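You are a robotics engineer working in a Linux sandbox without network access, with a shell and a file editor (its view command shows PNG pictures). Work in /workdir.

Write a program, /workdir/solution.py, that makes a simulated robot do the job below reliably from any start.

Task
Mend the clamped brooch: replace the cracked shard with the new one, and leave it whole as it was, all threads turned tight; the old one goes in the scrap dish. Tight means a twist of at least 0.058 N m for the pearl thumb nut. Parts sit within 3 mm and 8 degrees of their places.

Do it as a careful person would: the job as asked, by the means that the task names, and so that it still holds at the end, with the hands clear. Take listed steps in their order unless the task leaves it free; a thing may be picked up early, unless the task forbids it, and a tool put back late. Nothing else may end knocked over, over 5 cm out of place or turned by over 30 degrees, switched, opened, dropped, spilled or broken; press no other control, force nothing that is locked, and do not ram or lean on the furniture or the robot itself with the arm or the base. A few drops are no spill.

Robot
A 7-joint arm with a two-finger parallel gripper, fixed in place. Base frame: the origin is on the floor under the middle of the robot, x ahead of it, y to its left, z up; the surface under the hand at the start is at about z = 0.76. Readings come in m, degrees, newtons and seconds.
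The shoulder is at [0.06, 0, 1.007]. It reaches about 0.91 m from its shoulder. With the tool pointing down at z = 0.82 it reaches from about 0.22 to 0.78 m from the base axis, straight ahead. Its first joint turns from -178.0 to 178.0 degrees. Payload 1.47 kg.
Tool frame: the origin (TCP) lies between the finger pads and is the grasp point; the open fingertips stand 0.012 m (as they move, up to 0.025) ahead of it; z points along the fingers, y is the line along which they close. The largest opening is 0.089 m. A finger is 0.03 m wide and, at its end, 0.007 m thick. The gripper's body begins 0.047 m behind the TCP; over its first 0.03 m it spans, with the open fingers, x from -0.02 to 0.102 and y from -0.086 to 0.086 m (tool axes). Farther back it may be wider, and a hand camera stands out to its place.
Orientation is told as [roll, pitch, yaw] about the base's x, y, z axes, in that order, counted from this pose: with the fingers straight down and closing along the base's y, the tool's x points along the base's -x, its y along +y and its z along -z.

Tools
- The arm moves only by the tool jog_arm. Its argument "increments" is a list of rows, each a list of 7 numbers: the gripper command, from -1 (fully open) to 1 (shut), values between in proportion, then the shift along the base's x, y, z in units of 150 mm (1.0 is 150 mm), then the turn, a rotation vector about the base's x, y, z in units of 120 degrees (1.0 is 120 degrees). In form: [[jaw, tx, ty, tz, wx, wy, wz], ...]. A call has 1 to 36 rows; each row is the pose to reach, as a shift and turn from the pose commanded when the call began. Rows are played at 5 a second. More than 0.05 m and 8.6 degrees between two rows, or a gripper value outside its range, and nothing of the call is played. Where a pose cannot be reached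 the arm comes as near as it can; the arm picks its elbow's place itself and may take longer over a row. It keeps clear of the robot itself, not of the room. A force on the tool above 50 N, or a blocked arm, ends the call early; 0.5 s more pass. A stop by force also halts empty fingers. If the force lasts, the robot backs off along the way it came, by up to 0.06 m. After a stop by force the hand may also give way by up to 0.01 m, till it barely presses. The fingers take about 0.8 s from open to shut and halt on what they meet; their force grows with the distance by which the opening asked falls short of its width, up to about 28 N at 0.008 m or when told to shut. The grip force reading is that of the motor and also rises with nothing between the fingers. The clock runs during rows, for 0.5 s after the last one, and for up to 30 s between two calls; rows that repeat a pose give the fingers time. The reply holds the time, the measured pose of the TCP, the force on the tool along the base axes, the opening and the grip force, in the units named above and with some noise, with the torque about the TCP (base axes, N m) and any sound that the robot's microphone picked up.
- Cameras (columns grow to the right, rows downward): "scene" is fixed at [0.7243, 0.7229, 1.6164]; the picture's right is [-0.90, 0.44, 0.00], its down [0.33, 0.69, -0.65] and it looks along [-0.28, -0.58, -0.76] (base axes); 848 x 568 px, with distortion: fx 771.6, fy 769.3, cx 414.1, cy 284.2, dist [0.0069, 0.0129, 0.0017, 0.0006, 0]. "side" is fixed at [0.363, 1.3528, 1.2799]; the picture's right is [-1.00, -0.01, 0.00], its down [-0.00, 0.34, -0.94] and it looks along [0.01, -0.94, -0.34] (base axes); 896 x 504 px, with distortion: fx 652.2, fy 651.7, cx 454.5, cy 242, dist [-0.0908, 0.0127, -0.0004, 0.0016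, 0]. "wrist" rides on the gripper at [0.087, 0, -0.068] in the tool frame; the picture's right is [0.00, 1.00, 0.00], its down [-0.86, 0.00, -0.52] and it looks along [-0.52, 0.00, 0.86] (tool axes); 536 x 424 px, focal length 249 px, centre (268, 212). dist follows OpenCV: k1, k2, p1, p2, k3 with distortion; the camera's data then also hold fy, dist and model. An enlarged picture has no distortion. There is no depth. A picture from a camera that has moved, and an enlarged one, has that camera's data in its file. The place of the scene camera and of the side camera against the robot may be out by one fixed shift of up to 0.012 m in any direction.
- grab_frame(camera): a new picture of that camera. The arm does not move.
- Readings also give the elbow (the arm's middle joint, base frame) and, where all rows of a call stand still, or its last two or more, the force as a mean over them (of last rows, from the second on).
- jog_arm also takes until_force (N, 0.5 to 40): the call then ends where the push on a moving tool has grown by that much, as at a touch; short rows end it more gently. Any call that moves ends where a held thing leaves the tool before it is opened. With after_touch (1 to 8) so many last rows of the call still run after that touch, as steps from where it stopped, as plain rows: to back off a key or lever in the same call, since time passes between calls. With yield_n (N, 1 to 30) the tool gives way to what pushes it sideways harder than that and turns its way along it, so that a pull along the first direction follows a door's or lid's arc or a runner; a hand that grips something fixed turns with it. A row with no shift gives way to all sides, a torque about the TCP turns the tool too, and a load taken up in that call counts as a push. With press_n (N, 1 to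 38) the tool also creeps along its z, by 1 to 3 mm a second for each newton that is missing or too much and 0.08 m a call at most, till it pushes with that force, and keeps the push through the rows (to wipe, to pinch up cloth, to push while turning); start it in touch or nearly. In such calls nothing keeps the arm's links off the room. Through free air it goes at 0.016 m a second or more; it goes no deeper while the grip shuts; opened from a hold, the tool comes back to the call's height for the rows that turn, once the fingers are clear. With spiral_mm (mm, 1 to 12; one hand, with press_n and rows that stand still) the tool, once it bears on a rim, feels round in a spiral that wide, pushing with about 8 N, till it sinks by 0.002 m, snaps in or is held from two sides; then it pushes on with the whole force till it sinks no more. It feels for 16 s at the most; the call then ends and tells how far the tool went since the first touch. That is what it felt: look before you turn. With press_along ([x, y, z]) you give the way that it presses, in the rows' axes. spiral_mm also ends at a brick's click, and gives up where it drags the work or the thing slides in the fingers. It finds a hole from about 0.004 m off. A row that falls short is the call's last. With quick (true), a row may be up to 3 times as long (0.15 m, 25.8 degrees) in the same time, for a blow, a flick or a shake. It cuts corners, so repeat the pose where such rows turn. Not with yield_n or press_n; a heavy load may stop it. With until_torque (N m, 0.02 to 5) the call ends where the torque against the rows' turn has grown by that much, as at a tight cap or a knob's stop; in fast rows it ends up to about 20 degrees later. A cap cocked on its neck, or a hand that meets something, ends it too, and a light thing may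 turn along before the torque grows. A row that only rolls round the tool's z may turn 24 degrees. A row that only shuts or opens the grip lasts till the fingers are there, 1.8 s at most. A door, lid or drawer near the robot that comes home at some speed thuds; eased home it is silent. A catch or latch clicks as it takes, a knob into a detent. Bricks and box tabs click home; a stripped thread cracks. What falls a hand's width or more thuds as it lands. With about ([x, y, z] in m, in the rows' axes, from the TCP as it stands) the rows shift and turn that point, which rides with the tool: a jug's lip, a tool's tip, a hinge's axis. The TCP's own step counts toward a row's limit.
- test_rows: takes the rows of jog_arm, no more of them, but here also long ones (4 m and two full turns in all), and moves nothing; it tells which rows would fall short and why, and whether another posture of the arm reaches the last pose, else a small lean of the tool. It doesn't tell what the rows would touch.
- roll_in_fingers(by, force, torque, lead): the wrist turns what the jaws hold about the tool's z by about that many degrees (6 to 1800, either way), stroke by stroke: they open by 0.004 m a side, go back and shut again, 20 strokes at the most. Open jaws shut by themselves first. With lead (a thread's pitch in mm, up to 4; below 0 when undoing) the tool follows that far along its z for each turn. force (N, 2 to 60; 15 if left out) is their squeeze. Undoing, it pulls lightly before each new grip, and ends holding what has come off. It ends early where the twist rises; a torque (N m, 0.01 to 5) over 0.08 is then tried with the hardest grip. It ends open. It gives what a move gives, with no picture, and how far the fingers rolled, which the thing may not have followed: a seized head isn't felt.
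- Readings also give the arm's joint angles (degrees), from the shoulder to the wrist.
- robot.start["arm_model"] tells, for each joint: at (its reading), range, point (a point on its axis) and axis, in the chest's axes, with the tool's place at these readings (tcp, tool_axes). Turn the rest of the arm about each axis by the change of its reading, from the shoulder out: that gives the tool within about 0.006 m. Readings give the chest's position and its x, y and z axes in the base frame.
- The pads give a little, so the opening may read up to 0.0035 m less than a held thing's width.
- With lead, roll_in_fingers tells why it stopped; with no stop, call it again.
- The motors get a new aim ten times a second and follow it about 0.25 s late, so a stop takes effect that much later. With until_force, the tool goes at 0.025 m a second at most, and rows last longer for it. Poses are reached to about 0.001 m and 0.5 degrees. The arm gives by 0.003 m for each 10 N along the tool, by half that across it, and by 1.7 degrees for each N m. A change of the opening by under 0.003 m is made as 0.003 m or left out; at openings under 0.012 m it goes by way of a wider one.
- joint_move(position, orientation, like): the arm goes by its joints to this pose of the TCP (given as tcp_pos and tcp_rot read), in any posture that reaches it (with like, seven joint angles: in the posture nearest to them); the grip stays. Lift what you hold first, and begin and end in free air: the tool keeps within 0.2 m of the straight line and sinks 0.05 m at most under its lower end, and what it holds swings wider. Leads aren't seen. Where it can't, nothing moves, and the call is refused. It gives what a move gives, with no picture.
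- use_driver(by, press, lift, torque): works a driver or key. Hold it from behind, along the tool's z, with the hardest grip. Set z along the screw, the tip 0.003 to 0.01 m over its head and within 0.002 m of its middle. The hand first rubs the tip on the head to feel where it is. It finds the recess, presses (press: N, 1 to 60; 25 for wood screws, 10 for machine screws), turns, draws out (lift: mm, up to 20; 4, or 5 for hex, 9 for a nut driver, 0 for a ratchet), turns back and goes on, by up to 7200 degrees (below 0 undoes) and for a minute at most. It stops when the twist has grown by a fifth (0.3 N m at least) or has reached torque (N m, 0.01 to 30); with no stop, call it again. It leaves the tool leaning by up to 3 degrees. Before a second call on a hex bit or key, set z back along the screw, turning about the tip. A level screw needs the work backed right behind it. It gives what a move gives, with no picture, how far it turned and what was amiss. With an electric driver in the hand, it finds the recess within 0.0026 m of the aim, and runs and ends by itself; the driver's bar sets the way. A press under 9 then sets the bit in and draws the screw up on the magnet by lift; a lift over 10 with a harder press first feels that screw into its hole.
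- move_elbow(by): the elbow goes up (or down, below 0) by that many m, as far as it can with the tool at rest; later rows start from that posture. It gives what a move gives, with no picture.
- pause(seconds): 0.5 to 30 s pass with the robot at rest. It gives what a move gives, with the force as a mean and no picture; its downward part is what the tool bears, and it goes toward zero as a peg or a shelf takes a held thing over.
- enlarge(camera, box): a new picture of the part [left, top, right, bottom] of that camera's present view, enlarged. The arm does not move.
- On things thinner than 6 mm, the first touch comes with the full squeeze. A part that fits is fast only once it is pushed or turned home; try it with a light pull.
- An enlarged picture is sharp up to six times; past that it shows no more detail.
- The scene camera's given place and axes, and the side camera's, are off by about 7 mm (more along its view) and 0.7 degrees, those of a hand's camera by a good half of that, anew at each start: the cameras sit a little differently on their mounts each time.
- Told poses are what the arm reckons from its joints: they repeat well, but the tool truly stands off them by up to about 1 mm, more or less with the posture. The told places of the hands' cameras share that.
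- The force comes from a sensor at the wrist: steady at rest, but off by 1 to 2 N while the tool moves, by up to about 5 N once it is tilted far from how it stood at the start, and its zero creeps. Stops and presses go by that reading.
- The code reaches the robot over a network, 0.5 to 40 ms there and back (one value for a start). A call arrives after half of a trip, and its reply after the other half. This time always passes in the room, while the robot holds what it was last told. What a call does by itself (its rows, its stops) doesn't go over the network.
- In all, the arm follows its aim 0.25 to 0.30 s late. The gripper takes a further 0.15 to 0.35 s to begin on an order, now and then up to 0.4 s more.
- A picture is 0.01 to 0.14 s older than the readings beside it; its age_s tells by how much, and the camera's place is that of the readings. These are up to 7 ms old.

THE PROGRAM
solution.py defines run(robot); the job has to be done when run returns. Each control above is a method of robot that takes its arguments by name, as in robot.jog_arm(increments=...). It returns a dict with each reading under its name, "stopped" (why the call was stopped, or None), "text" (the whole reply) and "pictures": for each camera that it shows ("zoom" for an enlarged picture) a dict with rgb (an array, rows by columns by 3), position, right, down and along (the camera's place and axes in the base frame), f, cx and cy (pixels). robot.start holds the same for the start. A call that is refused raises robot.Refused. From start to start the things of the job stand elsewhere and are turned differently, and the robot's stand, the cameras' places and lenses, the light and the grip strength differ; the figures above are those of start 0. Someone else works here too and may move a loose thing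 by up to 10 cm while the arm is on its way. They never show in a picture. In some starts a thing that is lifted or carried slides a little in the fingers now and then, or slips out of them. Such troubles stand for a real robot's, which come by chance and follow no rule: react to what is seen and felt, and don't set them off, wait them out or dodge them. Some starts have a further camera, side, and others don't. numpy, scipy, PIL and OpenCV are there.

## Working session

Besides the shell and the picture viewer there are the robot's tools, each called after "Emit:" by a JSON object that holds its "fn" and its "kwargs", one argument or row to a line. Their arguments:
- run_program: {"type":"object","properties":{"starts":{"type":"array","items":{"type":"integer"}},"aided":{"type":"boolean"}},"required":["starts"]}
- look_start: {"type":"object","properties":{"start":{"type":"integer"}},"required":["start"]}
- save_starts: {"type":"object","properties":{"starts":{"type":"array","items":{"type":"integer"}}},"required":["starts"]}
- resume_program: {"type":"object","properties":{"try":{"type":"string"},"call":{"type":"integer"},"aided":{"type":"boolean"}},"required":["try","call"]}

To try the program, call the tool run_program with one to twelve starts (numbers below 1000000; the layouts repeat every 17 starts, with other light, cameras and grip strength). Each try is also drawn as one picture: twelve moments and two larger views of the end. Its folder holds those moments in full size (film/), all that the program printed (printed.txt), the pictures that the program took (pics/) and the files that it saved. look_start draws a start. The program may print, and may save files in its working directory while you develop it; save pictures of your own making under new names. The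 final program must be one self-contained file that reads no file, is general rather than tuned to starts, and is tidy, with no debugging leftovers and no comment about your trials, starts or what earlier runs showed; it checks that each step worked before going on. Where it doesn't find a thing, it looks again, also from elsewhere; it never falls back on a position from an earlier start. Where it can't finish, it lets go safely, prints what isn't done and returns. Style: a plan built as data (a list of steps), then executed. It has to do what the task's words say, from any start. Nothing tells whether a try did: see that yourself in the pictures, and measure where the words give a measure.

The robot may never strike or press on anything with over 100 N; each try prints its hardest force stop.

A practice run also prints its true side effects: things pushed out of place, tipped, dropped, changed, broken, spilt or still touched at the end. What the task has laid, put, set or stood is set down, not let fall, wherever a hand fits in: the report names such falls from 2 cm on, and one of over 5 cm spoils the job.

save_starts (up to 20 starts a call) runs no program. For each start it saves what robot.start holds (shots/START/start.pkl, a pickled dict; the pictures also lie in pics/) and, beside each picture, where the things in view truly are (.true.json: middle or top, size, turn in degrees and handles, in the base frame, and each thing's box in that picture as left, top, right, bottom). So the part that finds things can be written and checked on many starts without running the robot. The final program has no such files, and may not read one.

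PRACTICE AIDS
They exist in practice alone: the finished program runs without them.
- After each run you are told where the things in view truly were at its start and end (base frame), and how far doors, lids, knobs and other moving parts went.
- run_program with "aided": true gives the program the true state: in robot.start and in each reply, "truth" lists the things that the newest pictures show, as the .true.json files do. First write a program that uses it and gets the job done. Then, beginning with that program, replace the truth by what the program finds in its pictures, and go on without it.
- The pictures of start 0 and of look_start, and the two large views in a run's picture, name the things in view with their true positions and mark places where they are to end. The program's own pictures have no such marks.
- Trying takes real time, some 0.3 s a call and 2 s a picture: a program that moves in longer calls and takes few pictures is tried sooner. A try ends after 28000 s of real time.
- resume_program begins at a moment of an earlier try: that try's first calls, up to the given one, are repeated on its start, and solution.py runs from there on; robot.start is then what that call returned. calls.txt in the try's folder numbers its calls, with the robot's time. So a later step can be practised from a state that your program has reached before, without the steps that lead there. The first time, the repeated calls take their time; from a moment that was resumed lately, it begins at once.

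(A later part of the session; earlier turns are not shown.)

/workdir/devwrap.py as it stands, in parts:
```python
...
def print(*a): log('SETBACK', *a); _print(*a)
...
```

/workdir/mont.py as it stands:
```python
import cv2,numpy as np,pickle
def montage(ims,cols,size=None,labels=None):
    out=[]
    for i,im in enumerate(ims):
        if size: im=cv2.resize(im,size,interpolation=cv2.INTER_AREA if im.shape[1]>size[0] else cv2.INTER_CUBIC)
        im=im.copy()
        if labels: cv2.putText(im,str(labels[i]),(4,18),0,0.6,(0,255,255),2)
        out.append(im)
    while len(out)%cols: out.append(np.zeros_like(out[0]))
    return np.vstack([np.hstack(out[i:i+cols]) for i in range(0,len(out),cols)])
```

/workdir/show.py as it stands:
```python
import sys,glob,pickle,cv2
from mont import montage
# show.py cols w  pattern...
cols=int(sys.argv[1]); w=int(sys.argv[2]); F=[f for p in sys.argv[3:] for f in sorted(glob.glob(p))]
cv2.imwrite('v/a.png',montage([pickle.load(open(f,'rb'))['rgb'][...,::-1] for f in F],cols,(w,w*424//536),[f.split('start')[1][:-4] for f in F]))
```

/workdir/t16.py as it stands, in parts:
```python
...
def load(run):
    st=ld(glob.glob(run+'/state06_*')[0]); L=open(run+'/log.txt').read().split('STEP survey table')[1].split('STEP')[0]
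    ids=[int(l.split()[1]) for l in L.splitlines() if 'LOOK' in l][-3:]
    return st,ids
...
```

```bash
cd /workdir && grep -H "SETBACK.*\(left the tool\|slid in\|not squarely\)" runs/*/log.txt | sed 's/stopped in row//; s/; the comm.*//' | cut -c6-140
```

```text
027_start201/log.txt:SETBACK scrap cracked shard:  1: the held thing left the tool
029_start201/log.txt:SETBACK scrap cracked shard:  1: the held thing left the tool
031_start323/log.txt:SETBACK screw on outer nut:  9: the held thing left the tool
031_start323/log.txt:SETBACK screw on outer nut:  8: the held thing left the tool
031_start323/log.txt:SETBACK screw on outer nut:  9: the held thing left the tool
031_start331/log.txt:SETBACK set aside outer nut:  9: the held thing left the tool
031_start334/log.txt:SETBACK screw on outer nut: the outer nut is not squarely between the fingers
031_start334/log.txt:SETBACK screw on outer nut: the outer nut is not squarely between the fingers
033_start409/log.txt:SETBACK mount spoon: the spoon slid in the fingers
033_start411/log.txt:SETBACK mount new shard:  7: the held thing left the tool
033_start411/log.txt:SETBACK mount new shard: the new shard is not squarely between the fingers
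034_start506/log.txt:SETBACK set aside spoon:  7: the held thing left the tool
034_start506/log.txt:SETBACK set aside spoon:  9: the held thing left the tool
039_start521/log.txt:SETBACK set aside spoon:  8: the held thing left the tool
039_start521/log.txt:SETBACK set aside spoon:  8: the held thing left the tool
039_start521/log.txt:SETBACK mount new shard: the new shard slid in the fingers
039_start523/log.txt:SETBACK mount new shard: the new shard slid in the fingers
039_start523/log.txt:SETBACK mount new shard: the new shard slid in the fingers
039_start523/log.txt:SETBACK mount leaf spray:  9: the held thing left the tool
039_start529/log.txt:SETBACK set aside spoon:  12: the held thing left the tool
039_start529/log.txt:SETBACK scrap cracked shard:  2: the held thing left the tool
039_start531/log.txt:SETBACK set aside spoon:  1: the held thing left the tool
039_start531/log.txt:SETBACK set aside spoon:  8: the held thing left the tool
039_start531/log.txt:SETBACK set aside spoon:  7: the held thing left the tool
039_start531/log.txt:SETBACK scrap cracked shard: the cracked shard is not squarely between the fingers
```

```bash
cd /workdir && python3 show.py 2 700 runs/039_start529/092.pkl runs/039_start525/$(ls runs/039_start525 | grep '^[0-9]*.pkl' | tail -1) && for d in runs/03[34]*; do grep -A6 "STEP inspect" $d/log.txt | grep "find BROOCH" | head -1; done
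```

```text
    find BROOCH [0.61, 0.61, 0.19, 0.19] 1.0 [449.6 363.3 759.9] [ 0.1 -0.1 -0.1]
    find BROOCH [0.59, 0.59, 0.19, 0.19] 1.0 [499.5 513.2 760.2] [ 0.3  0.  -0.1]
    find BROOCH [0.56, 0.56, 0.21, 0.21] 1.0 [400.3 463.  760.1] [-0.2 -0.4  0. ]
    find BROOCH [0.53, 0.53, 0.18, 0.18] 0.95 [550.2 413.2 759.6] [ 0.4 -0.5  0. ]
    find BROOCH [0.63, 0.63, 0.24, 0.21] 1.0 [450.  413.7 759.7] [ 0.4 -0.7 -0. ]
    find BROOCH [0.61, 0.61, 0.2, 0.19] 1.0 [400.  412.8 760. ] [0.3 0.  0. ]
    find BROOCH [0.59, 0.59, 0.24, 0.24] 0.97 [500.1 413.3 760.2] [-0.1 -0.1  0.1]
    find BROOCH [0.6, 0.6, 0.21, 0.21] 0.99 [398.8 512.  759.4] [-0.2  0.2 -0.3]
    find BROOCH [0.59, 0.57, 0.21, 0.21] 0.97 [449.2 512.6 759.2] [0.3 0.6 0. ]
    find BROOCH [0.65, 0.65, 0.21, 0.21] 1.0 [450.3 412.8 759.7] [-0.3 -0.3 -0.1]
    find BROOCH [0.57, 0.57, 0.19, 0.19] 1.0 [500.  513.3 759.8] [ 0.5 -0.2 -0.5]
    find BROOCH [0.61, 0.61, 0.22, 0.18] 0.98 [400.5 412.8 760.1] [-0.3 -0.3 -0.1]
    find BROOCH [0.64, 0.63, 0.37, 0.35] 1.0 [646.6 -61.3 760. ] [ 0.5 -0.4 -0.1]
    find BROOCH [0.6, 0.6, 0.16, 0.16] 0.9 [449.5 463.5 759.6] [0.6 0.1 0.2]
    find BROOCH [0.6, 0.6, 0.18, 0.18] 0.99 [400.8 513.1 759.7] [ 0.4 -0.2 -0.1]
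    find BROOCH [0.56, 0.55, 0.14, 0.14] 0.99 [499.8 412.8 759.7] [ 0.2  0.2 -0.1]
    find BROOCH [0.63, 0.63, 0.18, 0.18] 0.98 [400.7 512.8 759.9] [ 0.3 -0.2 -0.2]
    find BROOCH [0.61, 0.61, 0.21, 0.21] 1.0 [450.2 363.3 759.6] [ 0.4 -0.3 -0.2]
    find BROOCH [0.57, 0.57, 0.2, 0.19] 1.0 [500.1 513.2 759.7] [ 0.3 -0.4 -0.2]
```

View /workdir/v/a.png

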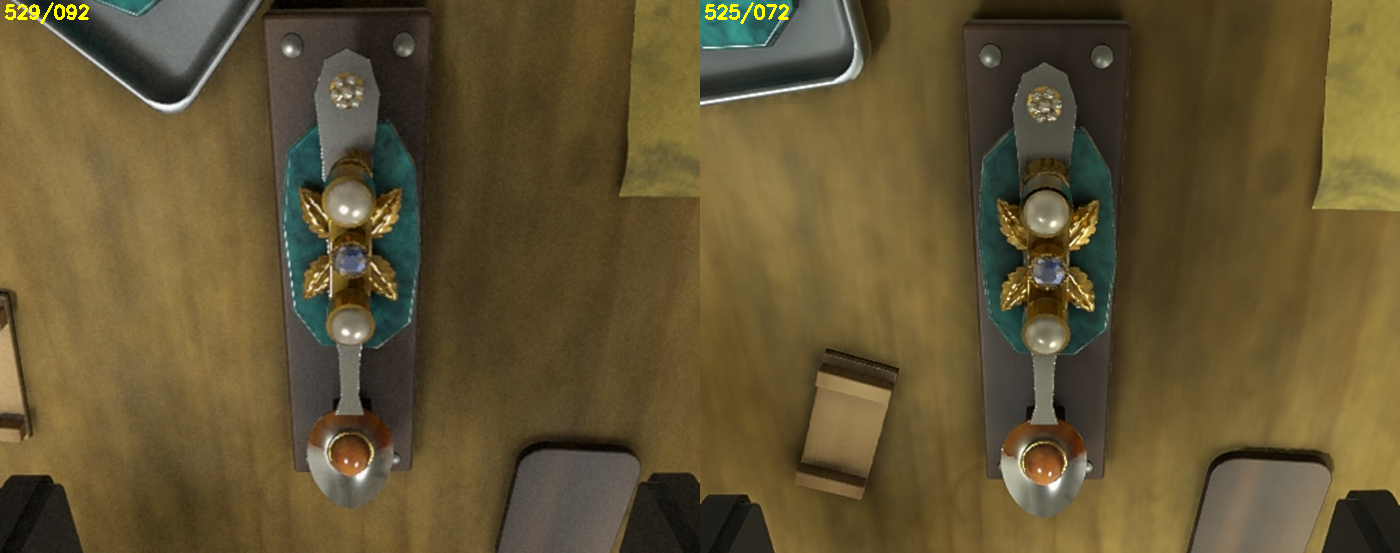

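```bash
cd /workdir && for d in runs/03[1349]*; do echo $(basename $d) first $(grep -m1 "find BROOCH" $d/log.txt | sed 's/.*BROOCH//; s/\].*//') cal $(grep -m1 "CAL" $d/log.txt | awk '{print $2}') insp $(grep -A6 "STEP inspect" $d/log.txt | grep -m1 "find BROOCH" | sed 's/.*BROOCH//; s/,.*//'); done; for k in NUT SHARD SPOON SPRAY DISH; do echo $k; cat runs/03[349]*/log.txt | grep "find $k" | sed 's/.*find [A-Z]* \[//; s/,.*//' | sort | awk '$1>0.45' | uniq -c | head -22 | awk '{printf "%s:%s ", $2, $1}'; echo; done
```

```text
031_start323 first [0.64, 0.39, 0.33, 0.19 cal insp
031_start331 first [0.68, 0.44, 0.41, 0.41 cal insp
031_start333 first [0.71, 0.43, 0.41, 0.15 cal insp
031_start334 first [0.68, 0.45, 0.23, 0.2 cal insp [0.59
033_start408 first [0.68, 0.67, 0.52, 0.23 cal 0.65 insp [0.61
033_start409 first [0.65, 0.51, 0.44, 0.26 cal 0.64 insp [0.59
033_start411 first [0.67, 0.67, 0.52, 0.18 cal 0.66 insp [0.56
033_start413 first [0.66, 0.66, 0.61, 0.21 cal 0.66 insp [0.53
033_start416 first [0.73, 0.72, 0.5, 0.19 cal 0.66 insp [0.63
033_start418 first [0.7, 0.7, 0.47, 0.24 cal 0.65 insp [0.61
033_start423 first [0.69, 0.69, 0.63, 0.21 cal 0.68 insp [0.59
033_start424 first [0.69, 0.69, 0.46, 0.18 cal 0.66 insp [0.6
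034_start500 first [0.69, 0.53, 0.5, 0.25 cal 0.67 insp [0.59
034_start501 first [0.7, 0.69, 0.52, 0.21 cal 0.66 insp [0.65
034_start502 first [0.67, 0.67, 0.45, 0.09 cal 0.64 insp [0.57
034_start503 first [0.69, 0.68, 0.45, 0.2 cal 0.66 insp [0.61
034_start504 first [0.67, 0.66, 0.48, 0.17 cal 0.67 insp [0.64
034_start505 first [0.68, 0.68, 0.52, 0.18 cal 0.64 insp [0.6
034_start506 first [0.69, 0.69, 0.46, 0.32 cal 0.65 insp
034_start507 first [0.68, 0.65, 0.49, 0.12 cal 0.63 insp [0.6
034_start508 first [0.71, 0.68, 0.42, 0.18 cal 0.68 insp [0.56
034_start509 first [0.7, 0.69, 0.54, 0.49 cal 0.63 insp [0.63
034_start510 first [0.7, 0.69, 0.49, 0.2 cal 0.67 insp [0.61
034_start511 first [0.67, 0.67, 0.67, 0.5 cal 0.63 insp [0.57
039_start521 first [0.68, 0.6, 0.45, 0.2 cal 0.65 insp
039_start522 first [0.71, 0.7, 0.46, 0.19 cal 0.66 insp
039_start523 first [0.68, 0.68, 0.67, 0.51 cal 0.65 insp
039_start524 first [0.68, 0.68, 0.5, 0.19 cal 0.64 insp
039_start525 first [0.71, 0.7, 0.44, 0.16 cal 0.67 insp [0.53
039_start529 first [0.68, 0.68, 0.65, 0.18 cal 0.59 insp [0.5
039_start530 first [0.72, 0.63, 0.5, 0.21 cal 0.69 insp
039_start531 first [0.68, 0.68, 0.51, 0.16 cal 0.67 insp
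NUT
0.86:1 0.88:4 0.89:3 0.9:9 0.91:16 0.92:15 0.93:25 0.94:37 0.95:40 0.96:64 0.97:43 0.98:15 
SHARD
0.66:1 0.68:1 0.69:4 0.7:9 0.71:4 0.72:8 0.73:16 0.74:12 0.75:10 0.76:5 0.77:2 0.78:9 0.79:5 0.8:4 0.81:9 0.82:15 0.83:7 0.84:16 0.85:16 0.86:22 0.87:15 0.88:24 
SPOON
0.55:1 0.56:5 0.57:2 0.58:2 0.59:2 0.62:1 0.72:1 0.75:1 0.78:2 0.79:3 0.8:8 0.81:9 0.82:19 0.83:23 0.84:20 0.85:20 0.86:14 0.87:15 0.88:11 0.89:10 0.9:9 0.91:6 
SPRAY
0.75:1 0.77:2 0.78:2 0.79:7 0.8:8 0.81:5 0.82:12 0.83:11 0.84:28 0.85:20 0.86:22 0.87:15 0.88:5 0.89:3 0.9:1 
DISH
0.51:1 0.52:1 0.63:1 0.64:1 0.75:2 0.77:1 0.78:1 0.8:4 0.81:6 0.82:10 0.83:8 0.84:10 0.85:10 0.86:12 0.87:5 0.88:15 0.89:10 0.9:5 0.91:4 0.92:3 0.93:2 0.94:1 
```

```bash
cd /workdir && ls runs/039_start529 | grep -v "pkl$\|pk$"; cat runs/039_start529/printed.txt | tail -5; grep -n -A40 "STEP scrap" runs/039_start529/log.txt | cut -c1-170 | head -60; grep -n -A14 "PINCH at \[ 0.1 -0. .* 2.9" runs/039_start531/log.txt | cut -c1-170 | head -20
```

```text
calls.txt
film
film.png
log.txt
pics
printed.txt
solution.py
inspect: the brooch does not look whole
inspect: the brooch does not look whole
inspect: the brooch does not look whole
inspect: the brooch does not look whole
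Not done: inspect
317:STEP scrap cracked shard after call 268 MB 306 652.1
318-   jog 269 653.7 1 [] z 58.4 e [ 0.5 -0.4  0. ] F [0.4, -0.3, 0.6] w 0.0578 0.1 
319-   jog 270 654.4 1 [] z 97.1 e [-0.4 -0.2 -0.7] F [-0.1, -0.3, 0.3] w 0.0578 0.1 
320-   jog 271 656.6 7 [] z 98.2 e [0.1 0.1 0.4] F [0.0, -0.1, 0.8] w 0.0578 0.0 
321-   jog 272 657.3 1 [] z 79.6 e [0.9 0.5 1.2] F [0.1, 0.5, 1.2] w 0.0578 0.0 
322-   jog 273 659.5 8 [] z 78.8 e [ 0.1 -0.3  0.4] F [0.2, 0.3, 0.5] w 0.0578 0.0 
323-   jog 274 664.2 21 ['until_force'] z 53.9 e [ 0.2 -0.2 -0.5] F [-0.2, 0.0, 0.5] w 0.0578 0.0 
324-   jog 275 666.1 1 [] z 54.3 e [ 0.2 -0.2 -0.1] F [-0.1, 0.0, 0.6] w 0.0441 27.8 
325-  LOOK 38 call 276
326-    find SHARD [0.78, 0.76, 0.22, 0.21] 0.83 [448.7 513.3 789.8] [0.1 1.3 0.2]
327-   jog 277 668.5 9 [] z 78.7 e [-0.  -0.2  0.3] F [0.1, 0.2, 0.0] w 0.0441 28.6 
328-   jog 278 669.4 1 [] z 97.5 e [ 0.7  0.2 -0.3] F [0.2, 0.2, 0.1] w 0.0441 27.9 
329-   jog 279 671.3 7 [] z 110.2 e [-0.3  0.3  0.4] F [0.0, 0.4, -0.1] w 0.0441 27.6 
330-  LOOK 39 call 280
331-    find DISH [0.88, 0.88, 0.66, 0.63] 1.0 [377.9 608.  759.8] [0.  0.3 0.1]
332-   jog 281 672.6 2 [] z 97.8 e [-0.3  0.2  0. ] F [-0.2, 0.1, 0.6] w 0.0327 0.1 stopped in row 2: the held thing left the tool; the commande
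333-SETBACK scrap cracked shard: stopped in row 2: the held thing left the tool; the commanded pose is now the measured one
334-   jog 283 675.3 1 [] z 97.8 e [ 0.1 -0.1  0. ] F [-0.2, 0.1, 0.6] w 0.0061 0.1 
335-   jog 284 676.0 1 [] z 97.7 e [ 0.2 -0.1 -0.1] F [0.0, 0.1, 0.5] w 0.0061 0.1 
336-   jog 285 679.4 14 [] z 169.5 e [ 0.4 -0.1 -0.3] F [-0.2, -0.1, -0.1] w 0.0061 0.0 
337-   jog 286 681.1 1 [] z 169.9 e [0.2 0.  0.1] F [-0.1, 0.0, 0.4] w 0.0885 0.1 
338-  LOOK 40 call 287
339-   jog 288 683.3 8 [] z 170.6 e [ 0.5 -0.2  0.8] F [0.0, -0.2, 0.5] w 0.0885 0.1 
340-  LOOK 41 call 289
341-   jog 290 685.4 8 [] z 169.3 e [ 0.5 -0.3 -0.5] F [0.0, -0.1, 0.4] w 0.0885 0.0 
342-  LOOK 42 call 291
343-    ANYHOW r 0.1 [0.81, 0.81, 0.8, 0.8, 0.79] [374.1 613.2 768.5] yaw 126 tilt 5 n [ 6.2  6.7 99.6]
344-   jog 292 698.2 15 [] z 129.7 e [ 0.1  0.2 -0.1] F [0.2, 0.2, 0.5] w 0.0885 0.0 
345-  LOOK 43 call 293
346-   jog 294 700.5 8 [] z 130.5 e [0.  0.5 0.7] F [-0.1, 0.1, 0.6] w 0.0885 0.0 
347-  LOOK 44 call 295
348-   jog 296 702.7 8 [] z 129.2 e [-1.3  0.1 -0.6] F [-0.1, 0.1, 0.6] w 0.0885 0.2 
349-  LOOK 45 call 297
350-    ANYHOW r 0.015 [0.74, 0.74, 0.65, 0.65, 0.64] [373.2 612.9 768.3] yaw 126 tilt 2 n [-2.9 -2.4 99.9]
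351-    TRUTH [([0.298, 0.444, 0.774], -93.0, 0), ([0.373, 0.613, 0.767], -54.0, 0), ([0.298, 0.444, 0.765], -97.0, 0)]
352-  LOOK 46 call 298
353-STEP mount new shard after call 298 MB 306 702.7
354-   jog 299 711.3 8 [] z 120.1 e [-0.2 -0.9 -0.4] F [-0.2, -0.3, 0.3] w 0.0885 0.0 
355-  LOOK 47 call 300
356-    find SHARD [0.88, 0.88, 0.38, 0.37] 1.0 [296.2 444.3 770.5] [-0.1  0.9 -0. ]
357-   jog 301 712.6 1 [] z 120.1 e [-0.2  0.2 -0.4] F [-0.1, 0.1, 0.6] w 0.0578 0.0 
491:    PINCH at [ 0.1 -0.   2.9] open 56 roll 1 turn 157 lay 13 room 13.5
492-   jog 416 1006.9 1 [] z 129.7 e [-0.2 -0.2 -0.1] F [-0.1, 0.6, 0.0] w 0.0562 0.0 
493-   jog 417 1007.6 1 [] z 129.7 e [-0.3 -0.2 -0.1] F [-0.1, 0.6, -0.1] w 0.0562 0.1 
494-   jog 418 1011.8 18 [] z 129.6 e [ 0.6 -0.5 -0.2] F [-0.1, 0.3, -0.1] w 0.0562 0.0 
495-   jog 419 1015.9 18 [] z 97.8 e [-0.1 -0.1  0. ] F [-0.3, 0.4, 0.0] w 0.0562 0.1 
496-   jog 420 1016.8 1 [] z 65.1 e [ 0.4 -0.4 -0.5] F [-0.3, 0.4, -0.3] w 0.0562 0.0 
497-   jog 421 1022.6 26 ['until_force'] z 35.5 e [-0.4  0.7 -0.1] F [-0.1, 0.4, 0.1] w 0.0562 0.1 
498-   jog 422 1028.1 1 [] z 35.5 e [ 0.2  0.4 -0.1] F [-0.2, 0.1, -0.1] w 0.0461 25.9 
499-   jog 423 1030.3 8 [] z 59.3 e [ 0.5 -0.  -0.3] F [0.0, 0.4, -1.9] w 0.0461 26.0 
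500-   jog 424 1031.5 2 [] z 117.2 e [-0.1 -0.4 -0.5] F [-0.2, 0.4, -2.2] w 0.0461 26.3 
501-   jog 425 1034.8 14 [] z 117.7 e [ 0.2 -0.1 -0. ] F [-0.1, 0.8, -1.7] w 0.0461 26.0 
502-   jog 426 1038.2 14 [] z 117.0 e [-0.3 -0.8 -0.7] F [0.1, 0.2, -1.7] w 0.0461 25.5 
503-   jog 427 1039.0 1 [] z 83.8 e [ 0.   0.7 -0.4] F [-0.3, 0.5, -1.4] w 0.0461 26.3 
504-   jog 428 1039.9 2 [] z 42.1 e [-0.1 -0.5 -0.1] F [0.1, 0.4, -1.3] w 0.0461 25.5 
505-   jog 429 1040.9 24 ['until_force'] z 41.6 e [-0.1 -0.7 27.4] F [0.6, 0.0, 0.2] w 0.0461 25.7 stopped in row 2: the force on the tool changed by as much a
--
528:    PINCH at [ 0.1 -0.   2.9] open 56 roll 0 turn -6 lay 12 room 16.2
529-   jog 448 1084.0 1 [] z 130.6 e [0.1 0.2 0.8] F [-0.1, 0.3, 0.2] w 0.0562 0.1 
530-   jog 449 1086.4 9 [] z 97.8 e [-0.4 -0.1  0. ] F [-0.2, 0.4, 0.2] w 0.0562 0.1 
531-   jog 450 1087.1 1 [] z 64.7 e [ 0.   0.  -0.2] F [-0.1, 0.8, 0.3] w 0.0562 0.1 
```

```bash
cd /workdir && grep -B6 -A2 "find SPOON \[0\.[56]" runs/03[349]*/log.txt | grep "STEP\|SETBACK\|find SPOON" | cut -c6-170 | head -40
```

```text
033_start409/log.txt-    find SPOON [0.85, 0.85, 0.24, 0.2] 1.0 [409.7 323.1 762.2] [ 0.4 -0.4 -0.5]
033_start409/log.txt:    find SPOON [0.62, 0.62, 0.58, 0.25] 0.94 [499.8 512.  813.4] [-1.4 -0.5 -0.3]
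034_start506/log.txt:    find SPOON [0.59, 0.59, 0.51, 0.45] 0.5 [415.7  83.  762.1] [-0.3  0.5  0.3]
034_start506/log.txt:    find SPOON [0.56, 0.55, 0.46, 0.42] 0.5 [415.2  83.2 762.1] [-0.1  0.9  0.3]
034_start506/log.txt:    find SPOON [0.58, 0.57, 0.51, 0.43] 0.5 [414.8  83.3 762.1] [-0.   1.3  0.2]
034_start506/log.txt-SETBACK set aside spoon: the spoon still lies askew
034_start506/log.txt:    find SPOON [0.56, 0.55, 0.42, 0.41] 0.5 [415.5  83.1 762. ] [-0.2  0.6  0.5]
034_start506/log.txt:    find SPOON [0.59, 0.59, 0.45, 0.45] 0.5 [415.5  83.1 762.1] [-0.2  0.6  0.4]
034_start506/log.txt:    find SPOON [0.56, 0.56, 0.45, 0.43] 0.5 [415.3  83.3 762.1] [-0.1  0.8 -0.2]
034_start506/log.txt:    find SPOON [0.57, 0.57, 0.5, 0.42] 0.5 [415.5  83.4 762.1] [0.  0.7 0.2]
034_start506/log.txt-SETBACK set aside spoon: the spoon still lies askew
034_start506/log.txt:    find SPOON [0.57, 0.51, 0.44, 0.43] 0.5 [414.2  82.2 762.1] [-1.1  1.9  0. ]
034_start506/log.txt:    find SPOON [0.56, 0.56, 0.5, 0.41] 0.5 [414.4  82.9 762.1] [-0.4  1.7 -0.1]
034_start506/log.txt:    find SPOON [0.58, 0.58, 0.54, 0.43] 0.5 [414.5  84.  762.1] [0.7 1.6 0. ]
034_start506/log.txt:    find SPOON [0.56, 0.56, 0.53, 0.43] 0.5 [415.5  83.6 762.1] [ 0.3  0.6 -0. ]
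034_start506/log.txt-SETBACK set aside spoon: the spoon still lies askew
034_start506/log.txt:    find SPOON [0.55, 0.54, 0.43, 0.43] 0.5 [414.7  82.4 762.1] [-0.9  1.4  0.2]
```

```bash
cd /workdir && grep -n "ANYHOW\|TRUTH\|INJECT\|LOOK" runs/039_start521/log.txt | sed -n '/INJECT drop leaf/,$p' | head -40 | cut -c1-170
```

```text
418:INJECT drop leaf spray at [-39.   -1.2  69. ]
437:  LOOK 68 call 361
439:  LOOK 69 call 363
441:  LOOK 70 call 365
442:    ANYHOW r 0.1 [0.37, 0.34, 0.32, 0.31, 0.31] [ 605.9 -131.9  772.1] yaw 36 tilt 120 n [-66.9  55.1 -49.9]
444:  LOOK 71 call 367
446:  LOOK 72 call 369
448:  LOOK 73 call 371
449:    ANYHOW r 0.1 [0.48, 0.47, 0.47, 0.42, 0.41] [586.5 -68.  773.9] yaw -133 tilt 128 n [-52.2  59.4 -61.2]
451:  LOOK 74 call 373
453:  LOOK 75 call 375
455:  LOOK 76 call 377
456:    ANYHOW r 0.015 [0.43, 0.26, 0.24, 0.22, 0.21] [580.  -79.5 774.4] yaw 43 tilt 121 n [-66.1  53.9 -52.2]
458:  LOOK 77 call 379
460:  LOOK 78 call 381
462:  LOOK 79 call 383
463:    ANYHOW r 0.1 [0.68, 0.52, 0.52, 0.49, 0.49] [ 656.1 -194.7  788.6] yaw 157 tilt 114 n [ 81.1  41.7 -40.9]
465:  LOOK 80 call 385
467:  LOOK 81 call 387
469:  LOOK 82 call 389
470:    ANYHOW r 0.015 [0.47, 0.46, 0.46, 0.46, 0.45] [ 640.9 -206.8  764.7] yaw 130 tilt 124 n [ 60.   57.7 -55.4]
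472:  LOOK 83 call 391
474:  LOOK 84 call 393
476:  LOOK 85 call 395
477:    ANYHOW r 0.015 [0.5, 0.49, 0.48, 0.47, 0.46] [ 643.4 -210.8  765.9] yaw -55 tilt 117 n [ 63.1  63.3 -44.9]
479:  LOOK 86 call 397
481:  LOOK 87 call 399
483:  LOOK 88 call 401
484:    ANYHOW r 0.015 [0.48, 0.44, 0.4, 0.29, 0.23] [ 612.9 -127.6  767.3] yaw 45 tilt 110 n [-66.1  66.5 -34.7]
486:  LOOK 89 call 403
488:  LOOK 90 call 405
490:  LOOK 91 call 407
491:    ANYHOW r 0.1 [0.42, 0.41, 0.41, 0.39, 0.38] [559.1 -94.6 768.8] yaw 42 tilt 121 n [-62.1  58.6 -52.1]
493:  LOOK 92 call 409
495:  LOOK 93 call 411
497:  LOOK 94 call 413
498:    ANYHOW r 0.1 [0.44, 0.4, 0.39, 0.39, 0.38] [ 643.3 -344.4  780.3] yaw -45 tilt 61 n [-42.6 -76.3  48.6]
500:  LOOK 95 call 415
502:  LOOK 96 call 417
504:  LOOK 97 call 419
```

```bash
cd /workdir && python3 show.py 3 520 runs/039_start521/06[89].pkl runs/039_start521/07[0-3].pkl && python3 -c "
import pickle
for t in pickle.load(open('runs/039_start521/069.pkl','rb'))['truth']: print(t.get('name'), t.get('centre'), t.get('yaw'), t.get('tilt'), t.get('size'))"
```

```text
new shard [0.646, -0.062, 0.793] -135.0 0 [0.078, 0.044, 0.007]
jewelled spoon [0.627, -0.081, 0.798] -135.0 0 [0.171, 0.032, 0.012]
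leaf spray [0.741, -0.078, 0.767] -24.0 134 [0.057, 0.031, 0.013]
pearl thumb nut [0.434, -0.065, 0.768] -100.0 0 [0.015, 0.015, 0.016]
pearl thumb nut [0.377, -0.122, 0.768] -108.0 0 [0.015, 0.015, 0.016]
cracked shard [0.647, 0.072, 0.767] -138.0 0 [0.078, 0.044, 0.007]
scrap dish None -137.0 None [0.1, 0.066]
shard rest [0.54, -0.02, 0.765] -135.0 0 [0.072, 0.03, 0.011]
wood blank [0.608, -0.24, 0.763] -139.0 0 [0.08, 0.056, 0.006]
scrap dish [0.646, 0.072, 0.768] -137.0 0 [0.108, 0.074, 0.016]
polishing cloth [0.813, -0.12, 0.761] None None None
wood blank [0.53, -0.318, 0.763] -132.0 0 [0.08, 0.056, 0.006]
sponge [0.615, -0.375, 0.776] None None None
pliers [0.895, -0.233, 0.768] -130.0 1 [0.173, 0.04, 0.016]
glue brush [0.718, -0.392, 0.765] -127.0 1 [0.16, 0.011, 0.011]
magnifying glass [0.827, -0.431, 0.769] -131.0 0 [0.19, 0.083, 0.018]
```

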